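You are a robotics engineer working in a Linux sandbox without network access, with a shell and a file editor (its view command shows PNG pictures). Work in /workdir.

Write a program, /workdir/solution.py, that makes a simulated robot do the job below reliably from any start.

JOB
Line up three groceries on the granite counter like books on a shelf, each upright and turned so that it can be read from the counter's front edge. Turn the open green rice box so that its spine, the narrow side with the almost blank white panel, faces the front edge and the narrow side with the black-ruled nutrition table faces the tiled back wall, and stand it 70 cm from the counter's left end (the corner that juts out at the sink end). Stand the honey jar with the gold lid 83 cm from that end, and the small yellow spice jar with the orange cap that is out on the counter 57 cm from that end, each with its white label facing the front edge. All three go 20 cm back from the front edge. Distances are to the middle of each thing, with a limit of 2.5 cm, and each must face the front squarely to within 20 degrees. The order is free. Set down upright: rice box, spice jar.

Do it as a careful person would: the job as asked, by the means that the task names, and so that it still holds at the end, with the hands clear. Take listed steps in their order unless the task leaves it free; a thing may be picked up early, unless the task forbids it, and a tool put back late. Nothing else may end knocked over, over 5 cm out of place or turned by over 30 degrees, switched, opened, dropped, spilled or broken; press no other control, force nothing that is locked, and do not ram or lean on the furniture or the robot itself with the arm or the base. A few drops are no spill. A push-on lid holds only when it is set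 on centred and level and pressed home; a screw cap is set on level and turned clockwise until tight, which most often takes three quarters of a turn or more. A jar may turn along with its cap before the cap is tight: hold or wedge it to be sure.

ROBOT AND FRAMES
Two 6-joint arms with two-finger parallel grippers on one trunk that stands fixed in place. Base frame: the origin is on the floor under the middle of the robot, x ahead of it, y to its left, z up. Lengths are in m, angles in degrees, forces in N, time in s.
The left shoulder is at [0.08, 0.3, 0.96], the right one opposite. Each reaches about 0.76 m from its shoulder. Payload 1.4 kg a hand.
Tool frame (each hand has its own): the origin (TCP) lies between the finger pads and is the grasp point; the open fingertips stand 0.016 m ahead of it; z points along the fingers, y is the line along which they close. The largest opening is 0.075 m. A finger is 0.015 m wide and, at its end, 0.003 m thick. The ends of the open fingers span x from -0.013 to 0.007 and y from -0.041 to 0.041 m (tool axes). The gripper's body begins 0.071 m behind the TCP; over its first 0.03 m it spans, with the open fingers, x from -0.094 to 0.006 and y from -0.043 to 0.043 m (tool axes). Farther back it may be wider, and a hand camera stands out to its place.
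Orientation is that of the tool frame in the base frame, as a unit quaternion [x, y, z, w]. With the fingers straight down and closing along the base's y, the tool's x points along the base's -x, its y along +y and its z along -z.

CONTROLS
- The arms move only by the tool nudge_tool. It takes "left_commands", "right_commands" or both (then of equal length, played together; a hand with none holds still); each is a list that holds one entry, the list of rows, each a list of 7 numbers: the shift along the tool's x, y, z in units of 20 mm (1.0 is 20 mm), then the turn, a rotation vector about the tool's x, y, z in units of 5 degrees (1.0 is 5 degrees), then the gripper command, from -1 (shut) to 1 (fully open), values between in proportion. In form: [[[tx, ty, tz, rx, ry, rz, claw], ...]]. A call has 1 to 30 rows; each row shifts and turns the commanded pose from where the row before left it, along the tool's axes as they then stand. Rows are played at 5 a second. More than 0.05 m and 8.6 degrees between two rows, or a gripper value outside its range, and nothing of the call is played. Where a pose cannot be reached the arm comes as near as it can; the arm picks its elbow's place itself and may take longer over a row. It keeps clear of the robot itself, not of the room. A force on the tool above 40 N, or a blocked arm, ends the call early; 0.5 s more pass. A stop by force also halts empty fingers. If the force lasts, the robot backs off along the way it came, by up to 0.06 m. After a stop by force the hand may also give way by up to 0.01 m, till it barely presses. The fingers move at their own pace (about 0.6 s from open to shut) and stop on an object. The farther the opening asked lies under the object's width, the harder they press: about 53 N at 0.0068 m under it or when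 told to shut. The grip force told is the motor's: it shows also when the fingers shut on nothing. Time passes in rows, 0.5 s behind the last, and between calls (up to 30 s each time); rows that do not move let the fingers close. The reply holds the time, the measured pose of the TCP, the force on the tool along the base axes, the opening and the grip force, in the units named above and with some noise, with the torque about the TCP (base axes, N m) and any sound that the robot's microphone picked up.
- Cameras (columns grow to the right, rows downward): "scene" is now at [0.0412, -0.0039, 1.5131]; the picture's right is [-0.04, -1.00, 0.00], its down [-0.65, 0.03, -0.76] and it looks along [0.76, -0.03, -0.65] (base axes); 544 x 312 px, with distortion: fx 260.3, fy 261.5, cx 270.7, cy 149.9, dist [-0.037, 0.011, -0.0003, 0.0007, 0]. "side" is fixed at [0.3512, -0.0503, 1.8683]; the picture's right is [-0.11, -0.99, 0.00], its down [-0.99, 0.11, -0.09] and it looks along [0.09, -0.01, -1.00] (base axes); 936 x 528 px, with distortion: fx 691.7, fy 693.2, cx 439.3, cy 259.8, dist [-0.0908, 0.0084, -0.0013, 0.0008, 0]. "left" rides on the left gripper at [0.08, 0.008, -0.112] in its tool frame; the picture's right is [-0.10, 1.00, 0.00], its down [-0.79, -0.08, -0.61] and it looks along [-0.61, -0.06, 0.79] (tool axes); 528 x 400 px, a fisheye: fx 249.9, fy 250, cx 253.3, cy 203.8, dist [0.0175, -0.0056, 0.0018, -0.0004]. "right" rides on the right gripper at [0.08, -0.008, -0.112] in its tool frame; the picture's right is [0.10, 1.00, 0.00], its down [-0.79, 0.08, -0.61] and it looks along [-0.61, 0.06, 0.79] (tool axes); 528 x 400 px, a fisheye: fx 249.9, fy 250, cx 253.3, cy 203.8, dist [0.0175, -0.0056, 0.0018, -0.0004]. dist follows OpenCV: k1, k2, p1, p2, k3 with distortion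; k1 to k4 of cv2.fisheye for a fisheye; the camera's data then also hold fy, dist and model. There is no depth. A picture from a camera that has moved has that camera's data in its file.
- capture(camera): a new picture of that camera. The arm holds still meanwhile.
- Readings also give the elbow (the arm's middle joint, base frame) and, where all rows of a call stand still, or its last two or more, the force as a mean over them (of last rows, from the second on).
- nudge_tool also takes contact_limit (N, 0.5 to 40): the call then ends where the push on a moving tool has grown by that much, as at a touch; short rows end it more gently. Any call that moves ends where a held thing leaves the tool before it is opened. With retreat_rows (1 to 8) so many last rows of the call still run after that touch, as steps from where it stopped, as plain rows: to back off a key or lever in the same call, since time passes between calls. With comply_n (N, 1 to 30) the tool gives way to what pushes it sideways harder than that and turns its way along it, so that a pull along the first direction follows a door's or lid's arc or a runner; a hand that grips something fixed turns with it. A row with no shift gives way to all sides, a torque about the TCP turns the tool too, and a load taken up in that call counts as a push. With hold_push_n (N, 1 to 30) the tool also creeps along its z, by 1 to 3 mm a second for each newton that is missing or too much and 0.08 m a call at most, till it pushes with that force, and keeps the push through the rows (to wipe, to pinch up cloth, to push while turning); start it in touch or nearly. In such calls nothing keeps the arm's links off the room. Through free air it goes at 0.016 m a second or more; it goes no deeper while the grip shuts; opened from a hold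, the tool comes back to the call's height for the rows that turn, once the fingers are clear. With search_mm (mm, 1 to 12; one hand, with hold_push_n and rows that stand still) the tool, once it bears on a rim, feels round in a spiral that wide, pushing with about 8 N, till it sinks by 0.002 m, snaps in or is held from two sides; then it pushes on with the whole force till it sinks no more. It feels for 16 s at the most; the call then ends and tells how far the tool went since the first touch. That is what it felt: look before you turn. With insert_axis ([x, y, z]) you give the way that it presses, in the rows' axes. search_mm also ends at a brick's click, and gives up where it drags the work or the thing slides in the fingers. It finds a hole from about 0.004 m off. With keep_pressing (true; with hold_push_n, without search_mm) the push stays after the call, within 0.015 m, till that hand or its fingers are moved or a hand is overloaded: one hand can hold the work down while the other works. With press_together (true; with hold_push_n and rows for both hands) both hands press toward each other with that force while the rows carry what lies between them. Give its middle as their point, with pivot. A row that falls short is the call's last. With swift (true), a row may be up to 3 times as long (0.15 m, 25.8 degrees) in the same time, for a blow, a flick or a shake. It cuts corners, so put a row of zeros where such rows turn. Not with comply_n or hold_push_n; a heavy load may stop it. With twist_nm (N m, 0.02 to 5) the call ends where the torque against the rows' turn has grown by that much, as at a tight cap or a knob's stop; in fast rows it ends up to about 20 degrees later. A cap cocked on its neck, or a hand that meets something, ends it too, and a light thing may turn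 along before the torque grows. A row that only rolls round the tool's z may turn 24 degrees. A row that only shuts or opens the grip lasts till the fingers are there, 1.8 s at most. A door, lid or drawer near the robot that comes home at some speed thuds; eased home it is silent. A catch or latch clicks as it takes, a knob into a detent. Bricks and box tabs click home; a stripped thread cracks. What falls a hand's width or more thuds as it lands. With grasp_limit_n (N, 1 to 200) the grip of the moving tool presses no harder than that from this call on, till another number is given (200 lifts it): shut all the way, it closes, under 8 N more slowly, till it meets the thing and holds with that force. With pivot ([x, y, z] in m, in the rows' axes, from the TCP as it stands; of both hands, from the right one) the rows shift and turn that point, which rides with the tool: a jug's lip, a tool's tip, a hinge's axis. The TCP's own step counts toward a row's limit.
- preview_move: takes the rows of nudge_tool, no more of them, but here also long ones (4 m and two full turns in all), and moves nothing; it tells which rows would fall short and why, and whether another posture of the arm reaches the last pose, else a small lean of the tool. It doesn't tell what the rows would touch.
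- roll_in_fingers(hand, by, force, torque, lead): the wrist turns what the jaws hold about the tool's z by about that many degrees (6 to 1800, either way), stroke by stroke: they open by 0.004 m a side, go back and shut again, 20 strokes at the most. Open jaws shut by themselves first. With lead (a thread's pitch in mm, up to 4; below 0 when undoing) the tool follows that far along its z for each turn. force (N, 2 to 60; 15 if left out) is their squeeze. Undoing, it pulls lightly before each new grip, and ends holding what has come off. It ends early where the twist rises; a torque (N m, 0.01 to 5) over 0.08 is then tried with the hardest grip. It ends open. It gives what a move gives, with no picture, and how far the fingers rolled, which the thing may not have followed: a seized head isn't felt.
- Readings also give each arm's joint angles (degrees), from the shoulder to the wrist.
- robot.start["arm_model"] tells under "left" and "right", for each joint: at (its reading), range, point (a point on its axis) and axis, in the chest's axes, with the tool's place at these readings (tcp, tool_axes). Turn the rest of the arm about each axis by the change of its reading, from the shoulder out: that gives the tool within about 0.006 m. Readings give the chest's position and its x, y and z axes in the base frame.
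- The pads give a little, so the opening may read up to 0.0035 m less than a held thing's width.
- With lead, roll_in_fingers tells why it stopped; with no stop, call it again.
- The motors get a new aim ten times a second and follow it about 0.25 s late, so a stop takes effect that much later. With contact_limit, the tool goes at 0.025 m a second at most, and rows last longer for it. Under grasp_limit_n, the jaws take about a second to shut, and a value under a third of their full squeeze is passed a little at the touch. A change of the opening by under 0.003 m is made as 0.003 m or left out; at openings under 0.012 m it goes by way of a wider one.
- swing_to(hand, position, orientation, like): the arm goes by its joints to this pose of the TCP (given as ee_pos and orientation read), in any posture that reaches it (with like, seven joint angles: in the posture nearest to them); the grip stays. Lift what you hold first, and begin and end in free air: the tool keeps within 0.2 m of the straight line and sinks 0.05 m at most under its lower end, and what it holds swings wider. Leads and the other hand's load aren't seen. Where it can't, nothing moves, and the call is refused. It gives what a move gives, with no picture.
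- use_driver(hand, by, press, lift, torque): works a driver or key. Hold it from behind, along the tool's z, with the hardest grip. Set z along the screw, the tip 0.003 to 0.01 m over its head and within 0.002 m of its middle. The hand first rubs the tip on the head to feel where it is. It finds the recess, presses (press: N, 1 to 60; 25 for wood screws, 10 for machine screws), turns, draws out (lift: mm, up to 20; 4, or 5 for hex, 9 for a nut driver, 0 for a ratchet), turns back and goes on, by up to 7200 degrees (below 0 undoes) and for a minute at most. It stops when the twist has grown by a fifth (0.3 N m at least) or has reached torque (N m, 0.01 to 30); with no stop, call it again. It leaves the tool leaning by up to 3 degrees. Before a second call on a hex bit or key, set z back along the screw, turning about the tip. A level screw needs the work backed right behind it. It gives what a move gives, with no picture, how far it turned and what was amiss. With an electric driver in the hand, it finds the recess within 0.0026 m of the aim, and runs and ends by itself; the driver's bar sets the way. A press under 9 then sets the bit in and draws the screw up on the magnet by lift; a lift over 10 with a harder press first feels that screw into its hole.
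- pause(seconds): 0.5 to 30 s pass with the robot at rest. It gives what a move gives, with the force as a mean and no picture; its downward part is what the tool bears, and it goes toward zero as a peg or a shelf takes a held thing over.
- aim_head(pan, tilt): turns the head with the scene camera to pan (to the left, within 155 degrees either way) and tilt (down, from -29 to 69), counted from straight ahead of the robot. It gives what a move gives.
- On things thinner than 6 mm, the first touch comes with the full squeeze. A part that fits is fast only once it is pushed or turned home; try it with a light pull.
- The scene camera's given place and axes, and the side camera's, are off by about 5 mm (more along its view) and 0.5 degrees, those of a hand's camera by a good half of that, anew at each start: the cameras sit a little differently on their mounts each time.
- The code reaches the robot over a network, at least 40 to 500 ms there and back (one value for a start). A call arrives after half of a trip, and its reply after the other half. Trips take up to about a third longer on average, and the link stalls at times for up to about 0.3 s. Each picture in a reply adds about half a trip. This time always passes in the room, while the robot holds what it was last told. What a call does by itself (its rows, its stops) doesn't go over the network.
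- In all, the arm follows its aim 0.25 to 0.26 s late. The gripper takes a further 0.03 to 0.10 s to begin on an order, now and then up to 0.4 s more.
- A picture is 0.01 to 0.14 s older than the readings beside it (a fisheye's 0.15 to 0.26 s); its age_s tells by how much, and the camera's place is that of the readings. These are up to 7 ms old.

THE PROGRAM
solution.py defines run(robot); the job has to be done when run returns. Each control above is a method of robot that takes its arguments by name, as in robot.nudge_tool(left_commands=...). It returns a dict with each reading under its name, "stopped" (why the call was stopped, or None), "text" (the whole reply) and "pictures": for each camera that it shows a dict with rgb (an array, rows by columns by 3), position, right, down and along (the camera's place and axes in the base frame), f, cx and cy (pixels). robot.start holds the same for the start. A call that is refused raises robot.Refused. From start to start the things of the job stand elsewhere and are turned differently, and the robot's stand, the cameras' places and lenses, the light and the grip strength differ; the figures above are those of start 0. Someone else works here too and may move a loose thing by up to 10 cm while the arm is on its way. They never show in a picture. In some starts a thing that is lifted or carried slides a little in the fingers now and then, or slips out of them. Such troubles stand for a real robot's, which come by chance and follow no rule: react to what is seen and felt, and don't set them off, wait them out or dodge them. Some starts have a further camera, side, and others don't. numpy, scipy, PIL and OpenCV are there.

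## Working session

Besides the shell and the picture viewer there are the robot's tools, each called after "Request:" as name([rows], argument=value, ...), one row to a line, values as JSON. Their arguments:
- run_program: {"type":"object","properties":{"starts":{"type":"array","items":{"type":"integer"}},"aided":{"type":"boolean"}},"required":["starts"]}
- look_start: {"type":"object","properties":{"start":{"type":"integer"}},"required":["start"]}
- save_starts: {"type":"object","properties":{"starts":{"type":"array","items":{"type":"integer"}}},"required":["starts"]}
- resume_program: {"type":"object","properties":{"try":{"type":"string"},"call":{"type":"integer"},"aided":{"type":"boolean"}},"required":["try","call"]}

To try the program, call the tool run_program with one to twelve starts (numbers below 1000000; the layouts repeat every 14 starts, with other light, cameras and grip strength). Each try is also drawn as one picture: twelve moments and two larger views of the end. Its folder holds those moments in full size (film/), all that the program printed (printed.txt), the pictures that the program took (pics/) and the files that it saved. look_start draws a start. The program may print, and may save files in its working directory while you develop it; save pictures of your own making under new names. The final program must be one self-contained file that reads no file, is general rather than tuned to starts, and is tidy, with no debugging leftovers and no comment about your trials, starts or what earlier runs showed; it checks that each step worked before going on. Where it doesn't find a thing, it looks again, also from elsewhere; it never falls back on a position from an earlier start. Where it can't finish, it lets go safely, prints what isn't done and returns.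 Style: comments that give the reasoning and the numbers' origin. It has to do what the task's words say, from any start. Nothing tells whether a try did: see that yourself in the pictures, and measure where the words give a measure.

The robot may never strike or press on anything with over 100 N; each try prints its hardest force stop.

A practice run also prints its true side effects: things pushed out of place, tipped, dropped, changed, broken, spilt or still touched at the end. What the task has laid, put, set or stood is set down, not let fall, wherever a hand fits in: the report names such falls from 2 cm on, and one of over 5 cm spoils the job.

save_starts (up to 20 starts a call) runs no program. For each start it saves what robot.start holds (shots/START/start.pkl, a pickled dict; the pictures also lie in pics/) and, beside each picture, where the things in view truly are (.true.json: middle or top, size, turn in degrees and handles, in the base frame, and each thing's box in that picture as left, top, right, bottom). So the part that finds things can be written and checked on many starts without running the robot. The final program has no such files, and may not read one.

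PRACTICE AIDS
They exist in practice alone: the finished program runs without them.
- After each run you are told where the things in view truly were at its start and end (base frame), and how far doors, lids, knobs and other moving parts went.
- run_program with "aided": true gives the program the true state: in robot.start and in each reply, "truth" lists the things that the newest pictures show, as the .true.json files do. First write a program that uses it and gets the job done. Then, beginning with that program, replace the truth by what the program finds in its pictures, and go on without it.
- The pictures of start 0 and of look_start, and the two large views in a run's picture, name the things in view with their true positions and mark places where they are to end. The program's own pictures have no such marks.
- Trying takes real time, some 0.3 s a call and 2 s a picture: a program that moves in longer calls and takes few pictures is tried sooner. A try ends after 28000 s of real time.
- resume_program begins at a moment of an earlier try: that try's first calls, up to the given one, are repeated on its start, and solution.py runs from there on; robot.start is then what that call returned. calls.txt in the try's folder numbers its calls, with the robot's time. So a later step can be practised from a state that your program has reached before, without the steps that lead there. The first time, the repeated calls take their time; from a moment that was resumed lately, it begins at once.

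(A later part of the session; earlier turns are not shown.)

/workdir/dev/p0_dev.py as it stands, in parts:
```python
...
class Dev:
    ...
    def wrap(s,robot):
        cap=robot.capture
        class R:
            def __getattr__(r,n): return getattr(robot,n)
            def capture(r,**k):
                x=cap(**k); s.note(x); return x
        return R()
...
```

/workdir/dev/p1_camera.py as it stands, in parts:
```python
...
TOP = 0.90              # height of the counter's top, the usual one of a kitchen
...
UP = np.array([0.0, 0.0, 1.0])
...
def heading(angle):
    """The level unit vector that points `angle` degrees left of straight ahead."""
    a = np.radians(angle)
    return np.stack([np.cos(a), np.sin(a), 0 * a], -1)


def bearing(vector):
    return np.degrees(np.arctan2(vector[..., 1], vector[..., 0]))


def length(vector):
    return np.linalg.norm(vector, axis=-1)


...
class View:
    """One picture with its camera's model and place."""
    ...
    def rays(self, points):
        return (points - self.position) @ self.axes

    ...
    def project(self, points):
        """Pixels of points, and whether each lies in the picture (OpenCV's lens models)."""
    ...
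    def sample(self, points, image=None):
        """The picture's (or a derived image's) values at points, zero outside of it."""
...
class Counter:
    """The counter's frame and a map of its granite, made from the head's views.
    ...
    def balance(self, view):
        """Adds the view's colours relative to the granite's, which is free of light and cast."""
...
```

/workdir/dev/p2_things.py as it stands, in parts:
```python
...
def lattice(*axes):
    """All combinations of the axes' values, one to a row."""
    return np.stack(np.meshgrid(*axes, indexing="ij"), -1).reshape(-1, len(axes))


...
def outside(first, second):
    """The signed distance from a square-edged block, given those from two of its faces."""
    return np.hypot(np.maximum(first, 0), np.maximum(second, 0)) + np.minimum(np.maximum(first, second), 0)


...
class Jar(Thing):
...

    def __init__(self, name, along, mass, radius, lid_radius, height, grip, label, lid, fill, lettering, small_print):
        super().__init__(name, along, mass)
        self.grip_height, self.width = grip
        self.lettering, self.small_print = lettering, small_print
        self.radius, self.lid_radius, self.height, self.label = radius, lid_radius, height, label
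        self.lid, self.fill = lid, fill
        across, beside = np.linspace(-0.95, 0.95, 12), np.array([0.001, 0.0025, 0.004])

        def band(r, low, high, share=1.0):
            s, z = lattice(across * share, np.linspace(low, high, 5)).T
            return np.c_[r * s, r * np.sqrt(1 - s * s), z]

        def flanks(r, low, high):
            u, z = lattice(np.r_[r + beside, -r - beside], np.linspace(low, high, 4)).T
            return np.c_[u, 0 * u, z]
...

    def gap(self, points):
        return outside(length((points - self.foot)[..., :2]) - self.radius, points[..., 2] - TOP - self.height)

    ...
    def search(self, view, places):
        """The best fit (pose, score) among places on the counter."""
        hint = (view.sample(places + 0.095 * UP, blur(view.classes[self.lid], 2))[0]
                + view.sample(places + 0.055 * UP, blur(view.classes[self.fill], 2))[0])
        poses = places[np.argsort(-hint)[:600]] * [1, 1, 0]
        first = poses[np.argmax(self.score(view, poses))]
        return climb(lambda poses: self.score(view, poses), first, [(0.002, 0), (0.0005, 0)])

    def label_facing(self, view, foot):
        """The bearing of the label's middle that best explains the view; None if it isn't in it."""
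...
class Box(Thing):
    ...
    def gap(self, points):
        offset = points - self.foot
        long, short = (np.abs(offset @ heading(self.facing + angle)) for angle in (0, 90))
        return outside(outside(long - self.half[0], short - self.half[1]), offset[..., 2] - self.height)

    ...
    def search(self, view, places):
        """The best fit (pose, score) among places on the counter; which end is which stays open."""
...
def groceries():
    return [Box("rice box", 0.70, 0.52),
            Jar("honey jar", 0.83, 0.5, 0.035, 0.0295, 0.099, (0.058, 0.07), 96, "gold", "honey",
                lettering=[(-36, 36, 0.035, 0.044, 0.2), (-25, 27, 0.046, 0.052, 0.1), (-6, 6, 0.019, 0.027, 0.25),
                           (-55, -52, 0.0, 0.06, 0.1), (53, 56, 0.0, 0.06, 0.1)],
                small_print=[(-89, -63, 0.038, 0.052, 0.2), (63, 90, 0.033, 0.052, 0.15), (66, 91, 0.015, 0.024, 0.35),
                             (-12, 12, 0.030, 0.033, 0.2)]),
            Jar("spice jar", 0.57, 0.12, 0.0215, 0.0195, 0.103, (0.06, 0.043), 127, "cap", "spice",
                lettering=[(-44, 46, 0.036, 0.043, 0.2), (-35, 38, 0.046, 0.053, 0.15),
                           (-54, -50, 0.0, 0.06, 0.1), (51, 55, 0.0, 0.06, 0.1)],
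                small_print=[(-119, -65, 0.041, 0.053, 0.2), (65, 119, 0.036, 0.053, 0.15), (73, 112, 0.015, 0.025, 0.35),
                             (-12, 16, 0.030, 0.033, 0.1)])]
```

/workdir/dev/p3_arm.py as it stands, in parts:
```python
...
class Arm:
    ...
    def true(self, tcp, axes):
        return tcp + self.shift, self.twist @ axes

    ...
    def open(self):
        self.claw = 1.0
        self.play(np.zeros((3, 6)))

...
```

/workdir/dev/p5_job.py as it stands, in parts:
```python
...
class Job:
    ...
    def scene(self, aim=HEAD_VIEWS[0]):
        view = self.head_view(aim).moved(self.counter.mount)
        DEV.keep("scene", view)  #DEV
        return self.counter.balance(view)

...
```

View /tmp/m.png

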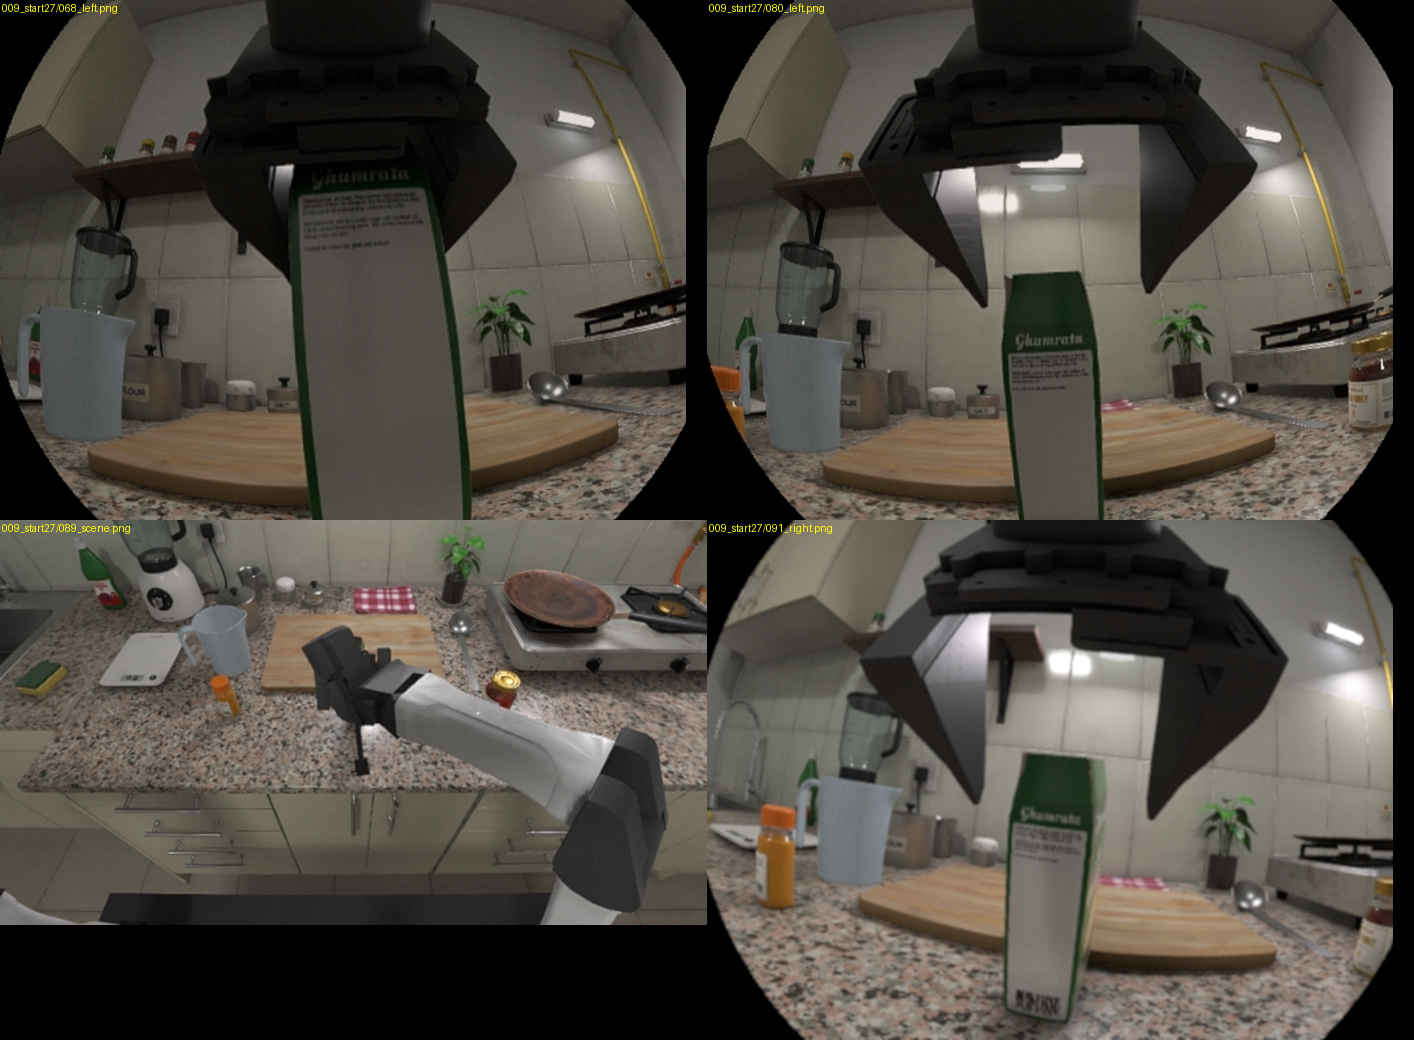

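```bash
cd /workdir && python3 - <<'E'
import json,glob,pickle
for s in range(14):
    f=glob.glob(f'shots/{s}/pics/*scene.true.json')+glob.glob(f'shots/{s}/*scene.true.json')
    T=json.load(open(f[0]))
    if s==0: print(type(T), [t['name'] for t in (T if isinstance(T,list) else T['things'])])
    T=T if isinstance(T,list) else T['things']
    for t in T:
        if 'board' in t['name'] or 'strip' in t['name']: print(s,{k:v for k,v in t.items() if k!='box'})
c,K=pickle.load(open('runs/009_start27/views.pkl','rb'))
for n,t in K[-1]['truth'].items(): print(t)
E
```

```text
<class 'dict'> ['long grain rice box', 'counter front strip', 'honey jar', 'spice jar', 'lid', 'lid', 'top left drawer unit drawer', 'kitchen scale tare button', 'second left drawer unit drawer', 'right pan cupboard door', 'water jug', 'top right drawer unit drawer']
0 {'name': 'counter front strip', 'top': [0.48, -0.35, 0.9], 'size': [1.92, 0.23], 'yaw': -90.0}
0 {'name': 'right pan cupboard door', 'centre': [0.394, -0.221, 0.511], 'handles': [[0.347, -0.146, 0.747]], 'moves': 'turns', 'axis': [0.0, 0.0, 1.0], 'pivot': [0.385, -0.342, 0.509], 'now': 0.0, 'shut_open': [0.0, 108.0]}
1 {'name': 'counter front strip', 'top': [0.48, -0.35, 0.9], 'size': [1.92, 0.23], 'yaw': -90.0}
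1 {'name': 'right pan cupboard door', 'centre': [0.394, -0.221, 0.511], 'handles': [[0.347, -0.146, 0.747]], 'moves': 'turns', 'axis': [0.0, 0.0, 1.0], 'pivot': [0.385, -0.342, 0.509], 'now': 0.0, 'shut_open': [0.0, 108.0]}
2 {'name': 'counter front strip', 'top': [0.43, -0.3, 0.9], 'size': [1.92, 0.23], 'yaw': -90.0}
3 {'name': 'counter front strip', 'top': [0.48, -0.25, 0.9], 'size': [1.92, 0.23], 'yaw': -90.0}
3 {'name': 'right pan cupboard door', 'centre': [0.394, -0.121, 0.511], 'handles': [[0.347, -0.046, 0.747]], 'moves': 'turns', 'axis': [0.0, 0.0, 1.0], 'pivot': [0.385, -0.242, 0.509], 'now': 0.0, 'shut_open': [0.0, 108.0]}
3 {'name': 'left pan cupboard door', 'centre': [0.394, 0.121, 0.511], 'handles': [[0.347, 0.047, 0.747]], 'moves': 'turns', 'axis': [0.0, 0.0, -1.0], 'pivot': [0.385, 0.243, 0.509], 'now': 0.0, 'shut_open': [0.0, 108.0]}
4 {'name': 'counter front strip', 'top': [0.48, -0.35, 0.9], 'size': [1.92, 0.23], 'yaw': -90.0}
4 {'name': 'right pan cupboard door', 'centre': [0.394, -0.221, 0.511], 'handles': [[0.347, -0.146, 0.747]], 'moves': 'turns', 'axis': [0.0, 0.0, 1.0], 'pivot': [0.385, -0.342, 0.509], 'now': 0.0, 'shut_open': [0.0, 108.0]}
5 {'name': 'counter front strip', 'top': [0.48, -0.25, 0.9], 'size': [1.92, 0.23], 'yaw': -90.0}
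5 {'name': 'right pan cupboard door', 'centre': [0.394, -0.121, 0.511], 'handles': [[0.347, -0.046, 0.747]], 'moves': 'turns', 'axis': [0.0, 0.0, 1.0], 'pivot': [0.385, -0.242, 0.509], 'now': 0.0, 'shut_open': [0.0, 108.0]}
5 {'name': 'left pan cupboard door', 'centre': [0.394, 0.121, 0.511], 'handles': [[0.347, 0.047, 0.747]], 'moves': 'turns', 'axis': [0.0, 0.0, -1.0], 'pivot': [0.385, 0.243, 0.509], 'now': 0.0, 'shut_open': [0.0, 108.0]}
6 {'name': 'counter front strip', 'top': [0.48, -0.35, 0.9], 'size': [1.92, 0.23], 'yaw': -90.0}
6 {'name': 'right pan cupboard door', 'centre': [0.394, -0.221, 0.511], 'handles': [[0.347, -0.146, 0.747]], 'moves': 'turns', 'axis': [0.0, 0.0, 1.0], 'pivot': [0.385, -0.342, 0.509], 'now': 0.0, 'shut_open': [0.0, 108.0]}
7 {'name': 'counter front strip', 'top': [0.48, -0.35, 0.9], 'size': [1.92, 0.23], 'yaw': -90.0}
7 {'name': 'right pan cupboard door', 'centre': [0.394, -0.221, 0.511], 'handles': [[0.347, -0.146, 0.747]], 'moves': 'turns', 'axis': [0.0, 0.0, 1.0], 'pivot': [0.385, -0.342, 0.509], 'now': 0.0, 'shut_open': [0.0, 108.0]}
8 {'name': 'counter front strip', 'top': [0.48, -0.35, 0.9], 'size': [1.92, 0.23], 'yaw': -90.0}
8 {'name': 'right pan cupboard door', 'centre': [0.394, -0.221, 0.511], 'handles': [[0.347, -0.146, 0.747]], 'moves': 'turns', 'axis': [0.0, 0.0, 1.0], 'pivot': [0.385, -0.342, 0.509], 'now': 0.0, 'shut_open': [0.0, 108.0]}
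9 {'name': 'counter front strip', 'top': [0.48, -0.3, 0.9], 'size': [1.92, 0.23], 'yaw': -90.0}
9 {'name': 'right pan cupboard door', 'centre': [0.394, -0.171, 0.511], 'handles': [[0.347, -0.096, 0.747]], 'moves': 'turns', 'axis': [0.0, 0.0, 1.0], 'pivot': [0.385, -0.292, 0.509], 'now': 0.0, 'shut_open': [0.0, 108.0]}
9 {'name': 'left pan cupboard door', 'centre': [0.394, 0.071, 0.511], 'handles': [[0.347, -0.004, 0.747]], 'moves': 'turns', 'axis': [0.0, 0.0, -1.0], 'pivot': [0.385, 0.192, 0.509], 'now': 0.0, 'shut_open': [0.0, 108.0]}
10 {'name': 'counter front strip', 'top': [0.48, -0.4, 0.9], 'size': [1.92, 0.23], 'yaw': -90.0}
10 {'name': 'right pan cupboard door', 'centre': [0.394, -0.271, 0.511], 'handles': [[0.347, -0.196, 0.747]], 'moves': 'turns', 'axis': [0.0, 0.0, 1.0], 'pivot': [0.385, -0.392, 0.509], 'now': 0.0, 'shut_open': [0.0, 108.0]}
11 {'name': 'counter front strip', 'top': [0.48, -0.35, 0.9], 'size': [1.92, 0.23], 'yaw': -90.0}
11 {'name': 'right pan cupboard door', 'centre': [0.394, -0.221, 0.511], 'handles': [[0.347, -0.146, 0.747]], 'moves': 'turns', 'axis': [0.0, 0.0, 1.0], 'pivot': [0.385, -0.342, 0.509], 'now': 0.0, 'shut_open': [0.0, 108.0]}
12 {'name': 'counter front strip', 'top': [0.48, -0.35, 0.9], 'size': [1.92, 0.23], 'yaw': -90.0}
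12 {'name': 'right pan cupboard door', 'centre': [0.394, -0.221, 0.511], 'handles': [[0.347, -0.146, 0.747]], 'moves': 'turns', 'axis': [0.0, 0.0, 1.0], 'pivot': [0.385, -0.342, 0.509], 'now': 0.0, 'shut_open': [0.0, 108.0]}
13 {'name': 'counter front strip', 'top': [0.48, -0.3, 0.9], 'size': [1.92, 0.23], 'yaw': -90.0}
13 {'name': 'right pan cupboard door', 'centre': [0.394, -0.171, 0.511], 'handles': [[0.347, -0.096, 0.747]], 'moves': 'turns', 'axis': [0.0, 0.0, 1.0], 'pivot': [0.385, -0.292, 0.509], 'now': 0.0, 'shut_open': [0.0, 108.0]}
{'name': 'long grain rice box', 'centre': [0.56, -0.002, 0.994], 'size': [0.115, 0.048, 0.17], 'yaw': -6.0, 'tilt': 10, 'foot_top_z': [0.9, 1.088]}
{'name': 'counter front strip', 'top': [0.48, -0.3, 0.9], 'size': [1.92, 0.23], 'yaw': -90.0}
{'name': 'honey jar', 'centre': [0.559, -0.342, 0.948], 'size': [0.07, 0.07, 0.096], 'yaw': 157.0, 'tilt': 0, 'foot_top_z': [0.9, 0.996]}
{'name': 'spice jar', 'centre': [0.552, 0.289, 0.95], 'size': [0.043, 0.043, 0.1], 'yaw': 169.0, 'tilt': 0, 'foot_top_z': [0.9, 1.0]}
{'name': 'lid', 'centre': [0.559, -0.342, 0.992], 'size': [0.06, 0.059, 0.014], 'yaw': 157.0, 'tilt': 0, 'foot_top_z': [0.985, 0.999]}
{'name': 'top left drawer unit drawer', 'centre': [0.593, 0.44, 0.78], 'handles': [[0.347, 0.44, 0.797]], 'moves': 'slides', 'axis': [-1.0, 0.0, 0.0], 'now': 0.0, 'shut_open': [0.0, 0.475]}
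{'name': 'top right drawer unit drawer', 'centre': [0.593, -0.55, 0.78], 'handles': [[0.347, -0.55, 0.797]], 'moves': 'slides', 'axis': [-1.0, 0.0, 0.0], 'now': 0.0, 'shut_open': [0.0, 0.475]}
{'name': 'right pan cupboard door', 'centre': [0.394, -0.171, 0.511], 'handles': [[0.347, -0.096, 0.747]], 'moves': 'turns', 'axis': [0.0, 0.0, 1.0], 'pivot': [0.385, -0.292, 0.509], 'now': 0.0, 'shut_open': [0.0, 108.0]}
{'name': 'second left drawer unit drawer', 'centre': [0.593, 0.44, 0.636], 'handles': [[0.347, 0.44, 0.653]], 'moves': 'slides', 'axis': [-1.0, 0.0, 0.0], 'now': 0.0, 'shut_open': [0.0, 0.475]}
{'name': 'kitchen scale tare button', 'centre': [0.654, 0.515, 0.919], 'handles': [[0.654, 0.515, 0.921]], 'moves': 'slides', 'axis': [0.0, 0.0, -1.0], 'now': -0.0, 'shut_open': [0.0, 0.002]}
{'name': 'water jug', 'centre': [0.72, 0.34, 0.972], 'size': [0.173, 0.12, 0.145], 'yaw': 110.0, 'tilt': 0, 'foot_top_z': [0.9, 1.045], 'handles': [[0.693, 0.416, 0.98]]}
{'name': 'kitchen scale', 'centre': [0.74, 0.57, 0.909], 'size': [0.17, 0.22, 0.018], 'yaw': -90.0, 'tilt': 0, 'foot_top_z': [0.9, 0.918]}
{'name': 'bamboo board', 'centre': [0.778, -0.004, 0.909], 'size': [0.47, 0.32, 0.018], 'yaw': -90.0, 'tilt': 0, 'foot_top_z': [0.9, 0.918]}
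{'name': 'steel ladle', 'centre': [0.768, -0.321, 0.916], 'size': [0.253, 0.072, 0.159], 'yaw': -2.0, 'tilt': 37, 'foot_top_z': [0.776, 1.056], 'handles': [[0.694, -0.318, 0.903]]}
{'name': 'left stove knob', 'centre': [0.654, -0.61, 0.958], 'handles': [[0.646, -0.61, 0.958]], 'moves': 'turns', 'axis': [-1.0, 0.0, 0.0], 'pivot': [0.665, -0.61, 0.958], 'now': 0.0, 'shut_open': [0.0, 165.0]}
```

```bash
cd /workdir/dev && cat > data.py <<'E'
import pickle,glob,numpy as np
from p1_camera import *
NAMES={'rice box':'long grain rice box'}
def load(pattern):
    for f in sorted(glob.glob(f'/workdir/runs/{pattern}/views.pkl')):
        c,K=pickle.load(open(f,'rb'))
        counter=Counter.__new__(Counter); counter.__dict__.update(c)
        for i,k in enumerate(K):
            v=View.__new__(View); v.__dict__.update(k['view']); v.rgb=v.rgb.astype(np.float32)
            yield f.split('/')[-2],i,counter,v,k
def truth(k,thing):
    t=k['truth'].get(NAMES.get(thing.name,thing.name))
    if not t: return None
    facing=t['yaw']+180 if 'box' in thing.name else t['yaw']-90
    return np.array([*t['centre'][:2],TOP]),facing,t
E
cat > v3.py <<'E'
import sys
from data import *
from p2_things import *
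ims=[]
for run,i,c,v,k in load(sys.argv[1]):
    if k['cam']=='scene': continue
    for th in groceries()[1:]:
        if sys.argv[2] not in th.name: continue
        foot,facing,t=truth(k,th)
        d=length((foot-v.position)[:2]); r=v.rays(foot+.05*UP)
        if not(.15<d<.24 and abs(r[0]/r[2])<.2 and t['foot_top_z'][0]<.902): continue
        c.balance(v)
        S=3
        im=cv2.resize(v.rgb.astype(np.uint8),None,fx=S,fy=S,interpolation=cv2.INTER_CUBIC)
        cl=cv2.resize((np.stack([v.classes[th.lid],v.classes[th.fill],0*v.classes[th.fill]],-1)*255).astype(np.uint8),None,fx=S,fy=S)
        for z,rad in((0,th.radius),(.011,th.radius),(.057,th.radius),(.086,th.lid_radius),(th.height,th.lid_radius)):
            p,_=v.project(foot+rad*heading(np.arange(0,360,10.))+z*UP)
            for q in (p+.5)*S: cv2.circle(im,tuple(q.astype(int)),1,(0,255,255),-1); cv2.circle(cl,tuple(q.astype(int)),1,(0,255,255),-1)
        p,_=v.project(foot+.05*UP); x,y=(p*S).astype(int)
        crop=lambda a:np.pad(a,((400,400),(400,400),(0,0)))[y+400-300:y+400+300,x+400-200:x+400+200][::-1,::-1]
        ims.append(np.hstack([crop(im),crop(cl)]))
print(len(ims))
ims=ims[::max(1,len(ims)//4)][:4]
cv2.imwrite('/tmp/m.png',np.vstack([np.hstack(ims[:2]),np.hstack(ims[2:4])])[...,::-1])
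E
python3 v3.py '009_start[35]' spice
```

```text
16
```

View /tmp/m.png

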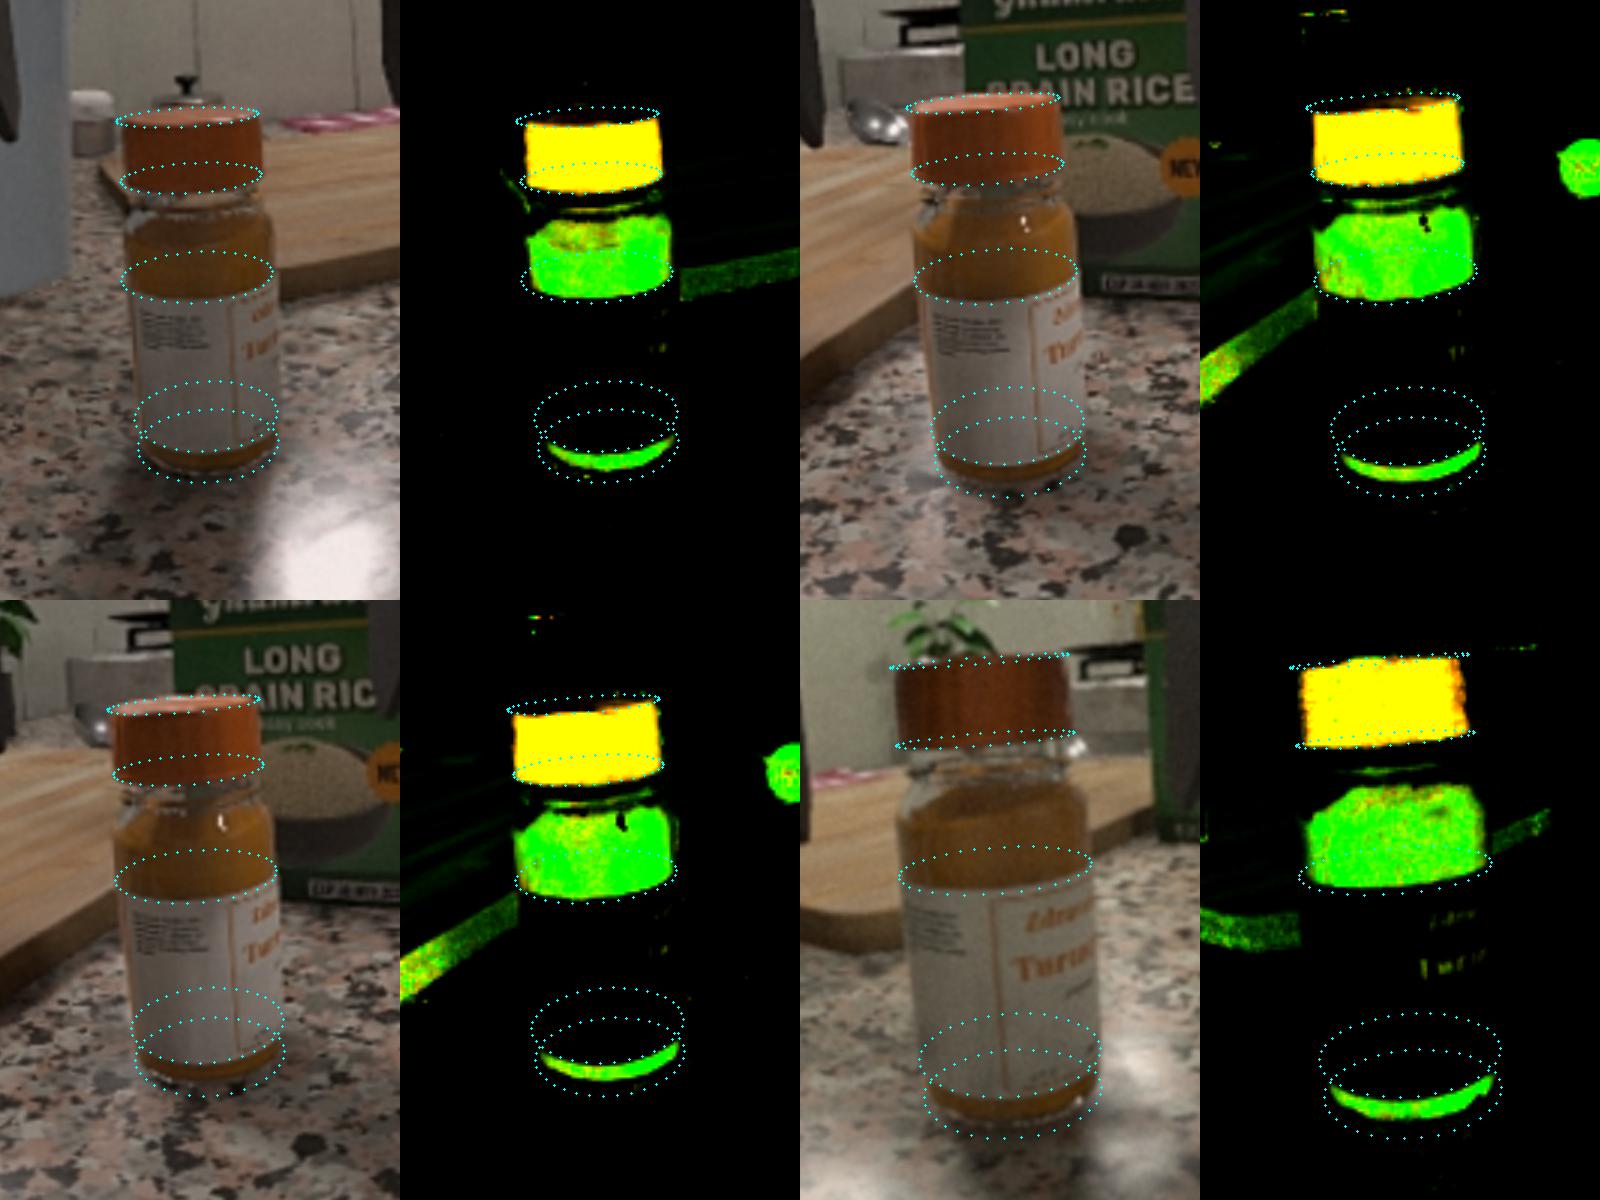

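```bash
cd /workdir/dev && python3 v3.py '009_start*' honey
```

```text
29
```

View /tmp/m.png

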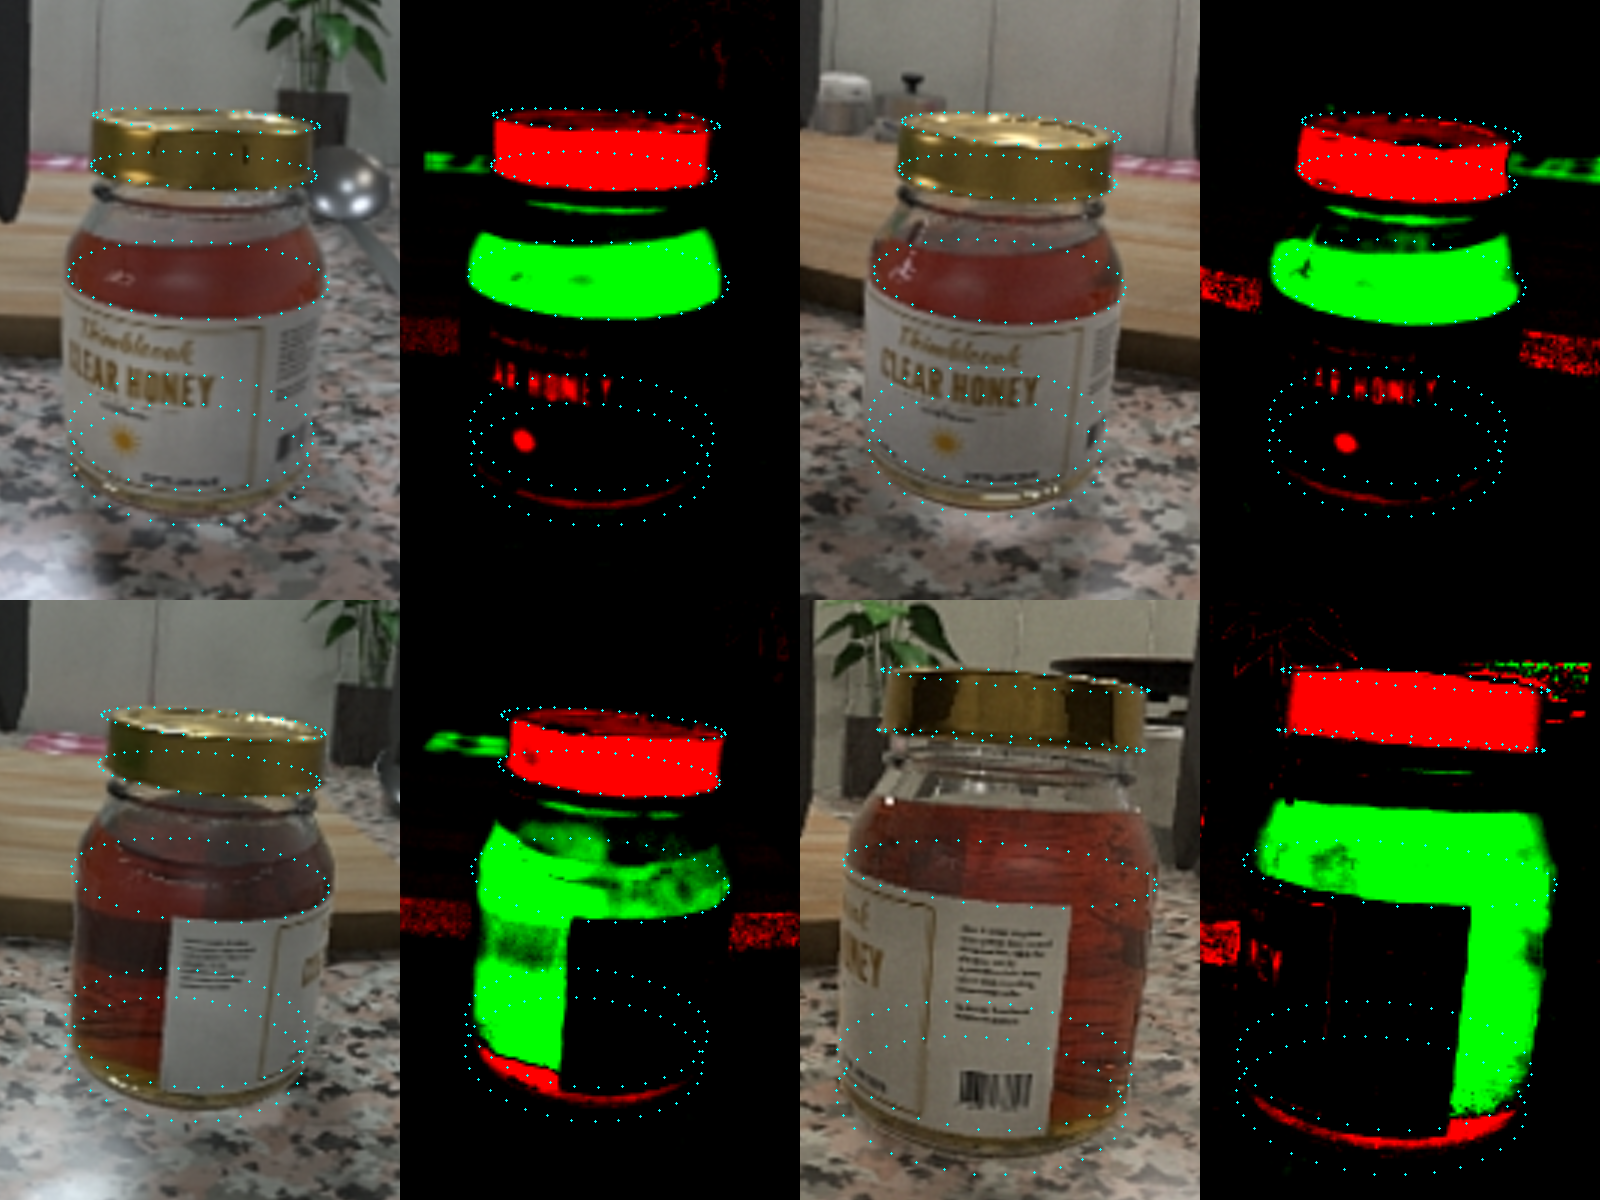

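```bash
cd /workdir/dev && cat > v4.py <<'E'
from data import *
from p2_things import *
np.set_printoptions(precision=2,suppress=True,linewidth=250)
P=collections.defaultdict(list)
for run,i,c,v,k in load('00[89]*'):
    for th in groceries()[1:]:
        foot,facing,t=truth(k,th)
        d=length((foot-v.position)[:2]); r=v.rays(foot+.05*UP)
        if t['foot_top_z'][0]>.902: continue
        if k['cam']!='scene' and not(.15<d<.24 and abs(r[0]/r[2])<.2): continue
        if k['cam']=='scene' and i>0: continue
        c.balance(v); cam='scene' if k['cam']=='scene' else 'hand'
        tw=heading(bearing(v.position-foot)); side=np.cross(UP,tw)
        def vert(r,z,cl):
            a=np.array([-.3,0,.3])[:,None,None]
            return v.sample(foot+r*(np.sqrt(1-a*a)*tw+a*side)+z[:,None]*UP,v.classes[cl])[0].mean(0)
        def lat(u,z,cl):
            return (v.sample(foot+u[:,None]*side+z*UP,v.classes[cl])[0]+v.sample(foot-u[:,None]*side+z*UP,v.classes[cl])[0])/2
        P[th.name,cam,'lid z 78..108'].append(vert(th.lid_radius,np.arange(78,108)*1e-3,th.lid))
        P[th.name,cam,'fill z 50..80'].append(vert(th.radius,np.arange(50,80)*1e-3,th.fill))
        P[th.name,cam,'foot z -4..16'].append(vert(th.radius,np.arange(-4,16)*1e-3,'gold' if 'honey' in th.name else th.fill))
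        P[th.name,cam,'lid u -6..6'].append(lat(th.lid_radius+np.arange(-6,7)*1e-3,.092,th.lid))
        P[th.name,cam,'fill u -6..6'].append(lat(th.radius+np.arange(-6,7)*1e-3,.061,th.fill))
for k in sorted(P): print(k,len(P[k]),'\n   ',' '.join('%2d'%min(99,round(x*100)) for x in np.mean(P[k],0)))
E
python3 v4.py
```

```text
('honey jar', 'hand', 'fill u -6..6') 32 
    79 76 70 59 42 25 14  5  1  0  0  0  0
('honey jar', 'hand', 'fill z 50..80') 32 
     3  3  3  3  3  3  5 30 83 94 94 91 88 85 82 82 83 85 88 91 92 91 87 74 54 33 20 17 16 13
('honey jar', 'hand', 'foot z -4..16') 32 
     0  0  0  0  0  0  0  1  5 13 25 32 19  9  3  3  3  1  1  0
('honey jar', 'hand', 'lid u -6..6') 32 
    97 98 97 85 59 40 20  5  2  2  1  0  0
('honey jar', 'hand', 'lid z 78..108') 32 
     0  1  0  0  0  1  1 13 83 99 99 99 99 99 99 99 99 99 99 99 96 50 29 31 32 31 30 19 13  9
('honey jar', 'scene', 'fill u -6..6') 6 
    78 71 61 47 29 14  6  3  2  1  0  0  0
('honey jar', 'scene', 'fill z 50..80') 6 
    27 28 28 31 37 45 53 63 74 81 88 93 96 98 99 99 98 97 95 94 92 90 89 87 86 84 83 82 82 82
('honey jar', 'scene', 'foot z -4..16') 6 
     0  0  0  0  0  0  0  0  0  0  2  4  7 10 13 17 20 22 24 25
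('honey jar', 'scene', 'lid u -6..6') 6 
    51 45 40 34 26 19 13 11  9  8  5  2  1
('honey jar', 'scene', 'lid z 78..108') 6 
     0  0  0  0  0  1  4 14 28 47 69 85 94 99 99 99 99 98 97 95 92 89 86 83 80 77 75 74 73 74
('spice jar', 'hand', 'fill u -6..6') 34 
    91 90 89 81 62 37 16  5  1  1  1  1  1
('spice jar', 'hand', 'fill z 50..80') 34 
     0  0  0  0  0  0  0  2 39 88 93 93 93 93 93 93 92 92 92 93 91 86 83 85 83 77 71 58 40 18
('spice jar', 'hand', 'foot z -4..16') 34 
     0  0  0  0  0  0  4 16 37 62 86 89 75 52 21  1  0  0  0  0
('spice jar', 'hand', 'lid u -6..6') 34 
    94 93 92 90 78 48 16  3  0  0  0  0  0
('spice jar', 'hand', 'lid z 78..108') 34 
    17  5  4 11  6  0  0  2 52 92 94 94 94 94 94 94 93 94 94 94 94 93 92 91 85 37 14 12 10  6
('spice jar', 'scene', 'fill u -6..6') 6 
    88 81 70 55 41 27 16  7  3  1  0  0  0
('spice jar', 'scene', 'fill z 50..80') 6 
    10 10 10 11 12 14 19 30 43 58 74 86 93 98 99 99 99 99 99 99 99 99 99 99 99 98 97 96 95 94
('spice jar', 'scene', 'foot z -4..16') 6 
     0  0  0  0  0  0  1  2  3  5  6  8  8  9  9 10 10 10 11 11
('spice jar', 'scene', 'lid u -6..6') 6 
    98 96 92 81 65 50 35 20  9  2  1  0  0
('spice jar', 'scene', 'lid z 78..108') 6 
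    69 74 78 82 86 91 95 98 99 99 99 99 99 99 99 99 99 99 99 99 99 99 99 99 99 99 99 99 99 99
```

```bash
cd /workdir/dev && cat > t_jar.py <<'E'
import sys
from data import *
from p2_things import *
from multiprocessing import Pool
def one(run):
    out=[]
    for run,i,c,v,k in load(run):
        c.balance(v)
        for th in groceries()[1:]:
            tr=truth(k,th)
            if not tr: continue
            foot,facing,t=tr
            d=length((foot-v.position)[:2]); r=v.rays(foot+.05*UP)
            if t['foot_top_z'][0]>.902: continue
            if k['cam']!='scene' and not(.15<d<.26 and abs(r[0]/r[2])<.5 and r[2]>0): continue
            o=np.arange(-.13,.13,.003)
            pose,sc=th.search(v,foot+[.011,-.017,0]+lattice(o,o,[0]))
            e=np.r_[pose[:2]-foot[:2],0]; tw=heading(bearing(foot-v.position))
            f=th.label_facing(v,np.r_[pose[:2],TOP])
            out.append((th.name,'scene' if k['cam']=='scene' else 'near' if d<.185 else 'far',run,i,sc,e@tw*1e3,e@np.cross(UP,tw)*1e3,np.nan if f is None else wrap(f-facing),wrap(facing-bearing(-tw))))
    return out
runs=[r.split('/')[-2] for p in sys.argv[1].split(',') for r in sorted(glob.glob(f'/workdir/runs/{p}/views.pkl'))]
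R=sum(Pool(6).map(one,runs),[])
for key in sorted({r[:2] for r in R}):
    A=np.array([r[4:] for r in R if r[:2]==key]); rows=[r for r in R if r[:2]==key]
    ok=np.hypot(A[:,1],A[:,2])<15
    B=A[ok]
    print(key,len(A),'ok',ok.sum(),'score ok min/p10/med %.2f %.2f %.2f'%(B[:,0].min(),*np.percentile(B[:,0],[10,50])),'bad max %.2f'%(A[~ok,0].max() if (~ok).any() else 0),
      'depth %.1f+-%.1f lat %.1f+-%.1f (max %.1f) label %.1f+-%.1f (max %.0f)'%(B[:,1].mean(),B[:,1].std(),B[:,2].mean(),B[:,2].std(),abs(B[:,2]).max(),np.nanmean(B[:,3]),np.nanstd(B[:,3]),np.nanmax(abs(B[:,3]))))
    if len(sys.argv)>2 and key[1] in sys.argv[2]:
        for r in rows:
            if abs(r[5])>5 or abs(r[6])>3.5 or (abs(r[7])>7 and key[1]!='scene') or r[4]<.55: print('    ',r[2],r[3],np.round(r[4:],2))
E
nproc; OMP_NUM_THREADS=1 python3 t_jar.py '00[89]*'
```

```text
2
('honey jar', 'far') 19 ok 19 score ok min/p10/med 0.67 0.69 0.76 bad max 0.00 depth 1.4+-1.5 lat -0.7+-1.7 (max 3.3) label -1.4+-2.0 (max 4)
('honey jar', 'near') 13 ok 12 score ok min/p10/med 0.43 0.61 0.72 bad max 0.36 depth 8.6+-2.9 lat -0.1+-1.1 (max 1.9) label 1.4+-1.9 (max 6)
('honey jar', 'scene') 68 ok 64 score ok min/p10/med 0.19 0.62 0.65 bad max 0.09 depth 2.3+-0.9 lat -0.1+-1.4 (max 3.8) label 2.1+-19.2 (max 111)
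('spice jar', 'far') 20 ok 20 score ok min/p10/med 0.72 0.72 0.75 bad max 0.00 depth 5.5+-3.6 lat 0.0+-1.0 (max 2.0) label -5.4+-2.9 (max 13)
('spice jar', 'near') 13 ok 10 score ok min/p10/med 0.64 0.72 0.76 bad max 0.77 depth 12.1+-1.4 lat 0.0+-1.1 (max 1.8) label -10.0+-3.7 (max 15)
('spice jar', 'scene') 68 ok 55 score ok min/p10/med 0.24 0.59 0.64 bad max 0.37 depth 4.2+-3.8 lat 0.4+-1.3 (max 3.0) label 31.4+-70.5 (max 177)
```

```bash
cd /workdir/dev && python3 - <<'E'
import re
s=open('p2_things.py').read()
a=s.index("        across, beside = np.linspace(-0.95"); b=s.index("    def gap(self, points):\n        return outside(length")
s=s[:a]+'''        across, beside = np.linspace(-0.97, 0.97, 14), np.array([0.0007, 0.002, 0.0035])
        inner = radius - 0.002          # the filling, within the glass

        def band(r, low, high, share=1.0):
            s, z = lattice(across * share, np.linspace(low, high, 5)).T
            return np.c_[r * s, r * np.sqrt(1 - s * s), z]

        def flanks(r, low, high):
            u, z = lattice(np.r_[r + beside, -r - beside], np.linspace(low, high, 4)).T
            return np.c_[u, 0 * u, z]

        def ring(radii, first, last):
            r, angle = lattice(radii, np.linspace(first, last, 9)).T
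            return r[:, None] * heading(angle) + height * UP

        # Marks: a colour class, where it must or must not be (across the view, toward
        # the camera, up), and a weight. Lids begin at 85 mm and labels end at 57 mm.
        self.marks = [(lid, band(lid_radius, 0.0865, height - 0.001), 0.4),
                      (lid, ring(lid_radius * np.array([0.4, 0.7, 0.95]), 0, 320), 0.15),
                      (lid, flanks(lid_radius, 0.087, height - 0.002), -0.3),
                      (lid, ring(lid_radius + 2 * beside, 200, 340), -0.15),
                      (lid, band(lid_radius, 0.079, 0.0845, 0.7), -0.15),
                      (fill, band(inner, 0.058, 0.066), 0.45),
                      (fill, flanks(inner, 0.058, 0.066), -0.2),
                      (fill, band(radius, 0.049, 0.0565), -0.1),
                      (base, band(radius, 0.005, 0.008, 0.7), 0.25),
                      (base, band(radius, -0.002, 0.003, 0.7), -0.15)]

'''+s[b:]
s=s.replace("grip, label, lid, fill, lettering","grip, label, lid, fill, base, lettering")
s=s.replace('0.035, 0.0295, 0.099, (0.058, 0.07), 96, "gold", "honey",','0.035, 0.028, 0.099, (0.058, 0.07), 96, "gold", "honey", "gold",')
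s=s.replace('0.0215, 0.0195, 0.103, (0.06, 0.043), 127, "cap", "spice",','0.0215, 0.0185, 0.103, (0.06, 0.043), 127, "cap", "spice", "spice",')
open('p2_things.py','w').write(s)
E
sed -i 's/Pool(6)/Pool(2)/' t_jar.py; OMP_NUM_THREADS=1 python3 t_jar.py '00[89]*' near,far
```

```text
('honey jar', 'far') 19 ok 19 score ok min/p10/med 0.73 0.74 0.81 bad max 0.00 depth -0.5+-1.5 lat 0.2+-1.2 (max 2.5) label 0.3+-0.8 (max 2)
('honey jar', 'near') 13 ok 12 score ok min/p10/med 0.47 0.68 0.78 bad max 0.36 depth -0.5+-1.5 lat -0.0+-1.1 (max 1.9) label -0.3+-0.6 (max 1)
     009_start3 20 [ 0.47 -1.98 -0.29  0.   -4.54]
     009_start5 17 [  0.36  48.91 -10.03  -6.   -67.79]
('honey jar', 'scene') 68 ok 64 score ok min/p10/med 0.21 0.63 0.69 bad max 0.09 depth 1.2+-1.5 lat 0.3+-1.2 (max 3.6) label 1.1+-16.9 (max 111)
('spice jar', 'far') 20 ok 20 score ok min/p10/med 0.90 0.93 0.99 bad max 0.00 depth 0.2+-1.3 lat 0.1+-1.0 (max 2.0) label -4.5+-2.5 (max 11)
     008_start0 21 [  1.08  -0.45   1.74 -11.    74.91]
     009_start3 27 [ 1.01  0.88 -1.32 -9.   70.28]
('spice jar', 'near') 13 ok 13 score ok min/p10/med 0.85 0.92 0.97 bad max 0.00 depth 0.8+-1.4 lat 0.1+-0.8 (max 1.6) label -3.8+-2.4 (max 8)
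     009_start3 28 [ 1.    1.49 -1.02 -8.   76.78]
('spice jar', 'scene') 68 ok 56 score ok min/p10/med 0.26 0.58 0.65 bad max 0.36 depth 3.4+-4.0 lat 0.5+-1.2 (max 3.0) label 24.3+-68.0 (max 177)
```

```bash
cd /workdir/dev && cat > v5.py <<'E'
import sys
from data import *
from p2_things import *
ims=[]
for a in sys.argv[1:]:
    run,n=a.split(':')
    for run,i,c,v,k in load(run):
        if i!=int(n): continue
        c.balance(v); C=v.classes
        cl=np.stack([np.maximum(C['gold'],C['cap']),np.maximum(C['honey'],C['spice']),C['green']],-1)*255
        f=(lambda a:a) if k['cam']=='scene' else (lambda a:a[::-1,::-1])
        ims.append(np.hstack([np.pad(f(a),((0,400-a.shape[0]),(0,544-a.shape[1]),(0,0))) for a in (v.rgb,np.clip(v.colour*110,0,255),cl)]))
cv2.imwrite('/tmp/m.png',np.vstack(ims)[...,::-1].astype(np.uint8))
E
python3 v5.py 009_start3:20 009_start5:17 009_start1:0; OMP_NUM_THREADS=1 python3 t_jar.py '00[89]*' scene | grep -A30 "spice jar', 'scene"
```

```text
('spice jar', 'scene') 68 ok 56 score ok min/p10/med 0.26 0.58 0.65 bad max 0.36 depth 3.4+-4.0 lat 0.5+-1.2 (max 3.0) label 24.3+-68.0 (max 177)
     008_start0 7 [  0.64   8.45   2.6  -31.    68.41]
     008_start0 20 [   0.18   18.85 -108.81  -19.     68.41]
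     008_start0 24 [   0.14    2.67 -116.03   56.     -0.88]
     008_start0 26 [  0.19  15.41 -57.91  56.    -0.88]
     009_start22 4 [   0.13  -44.89    2.13 -129.    121.42]
     009_start22 18 [  0.14 -46.01   2.08 -60.   121.42]
     009_start22 20 [   0.13  -42.84    5.6  -128.    121.42]
     009_start25 1 [  0.26   0.21   0.46   3.   -71.24]
     009_start25 4 [   0.     76.4  -156.69   -9.    -71.24]
     009_start27 1 [   0.52    1.99   -0.53    1.   -129.87]
     009_start27 5 [   0.47    3.79   -0.38    3.   -129.87]
     009_start27 14 [ 6.5000e-01  8.0600e+00  1.2000e-01  1.6700e+02 -1.2987e+02]
     009_start27 16 [   0.62   11.65    0.43  171.   -129.87]
     009_start27 18 [   0.64   10.54    0.47  169.   -129.87]
     009_start27 20 [   0.61   12.77    0.38  165.   -129.87]
     009_start27 22 [   0.62   11.65    0.43  171.   -129.87]
     009_start27 24 [   0.63   11.65    0.43  171.   -129.87]
     009_start27 26 [   0.61   12.77    0.38  167.   -129.87]
     009_start27 28 [   0.65    8.74    0.32  169.   -129.87]
     009_start27 30 [   0.63   11.65    0.43  169.   -129.87]
     009_start3 7 [7.000e-02 7.989e+01 1.212e+01 2.900e+01 2.264e+01]
     009_start3 9 [ 0.3  70.75 -0.43  6.   22.64]
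     009_start3 12 [ 0.13 77.87  9.86 29.   22.64]
     009_start5 1 [  0.49   0.27  -1.39 -21.   -38.92]
     009_start5 7 [  0.34  21.08  -0.91  38.   -38.91]
     009_start5 9 [  0.36  16.78  -1.04  38.   -38.91]
     009_start5 10 [  0.38  14.28  -1.16  38.   -38.91]
```

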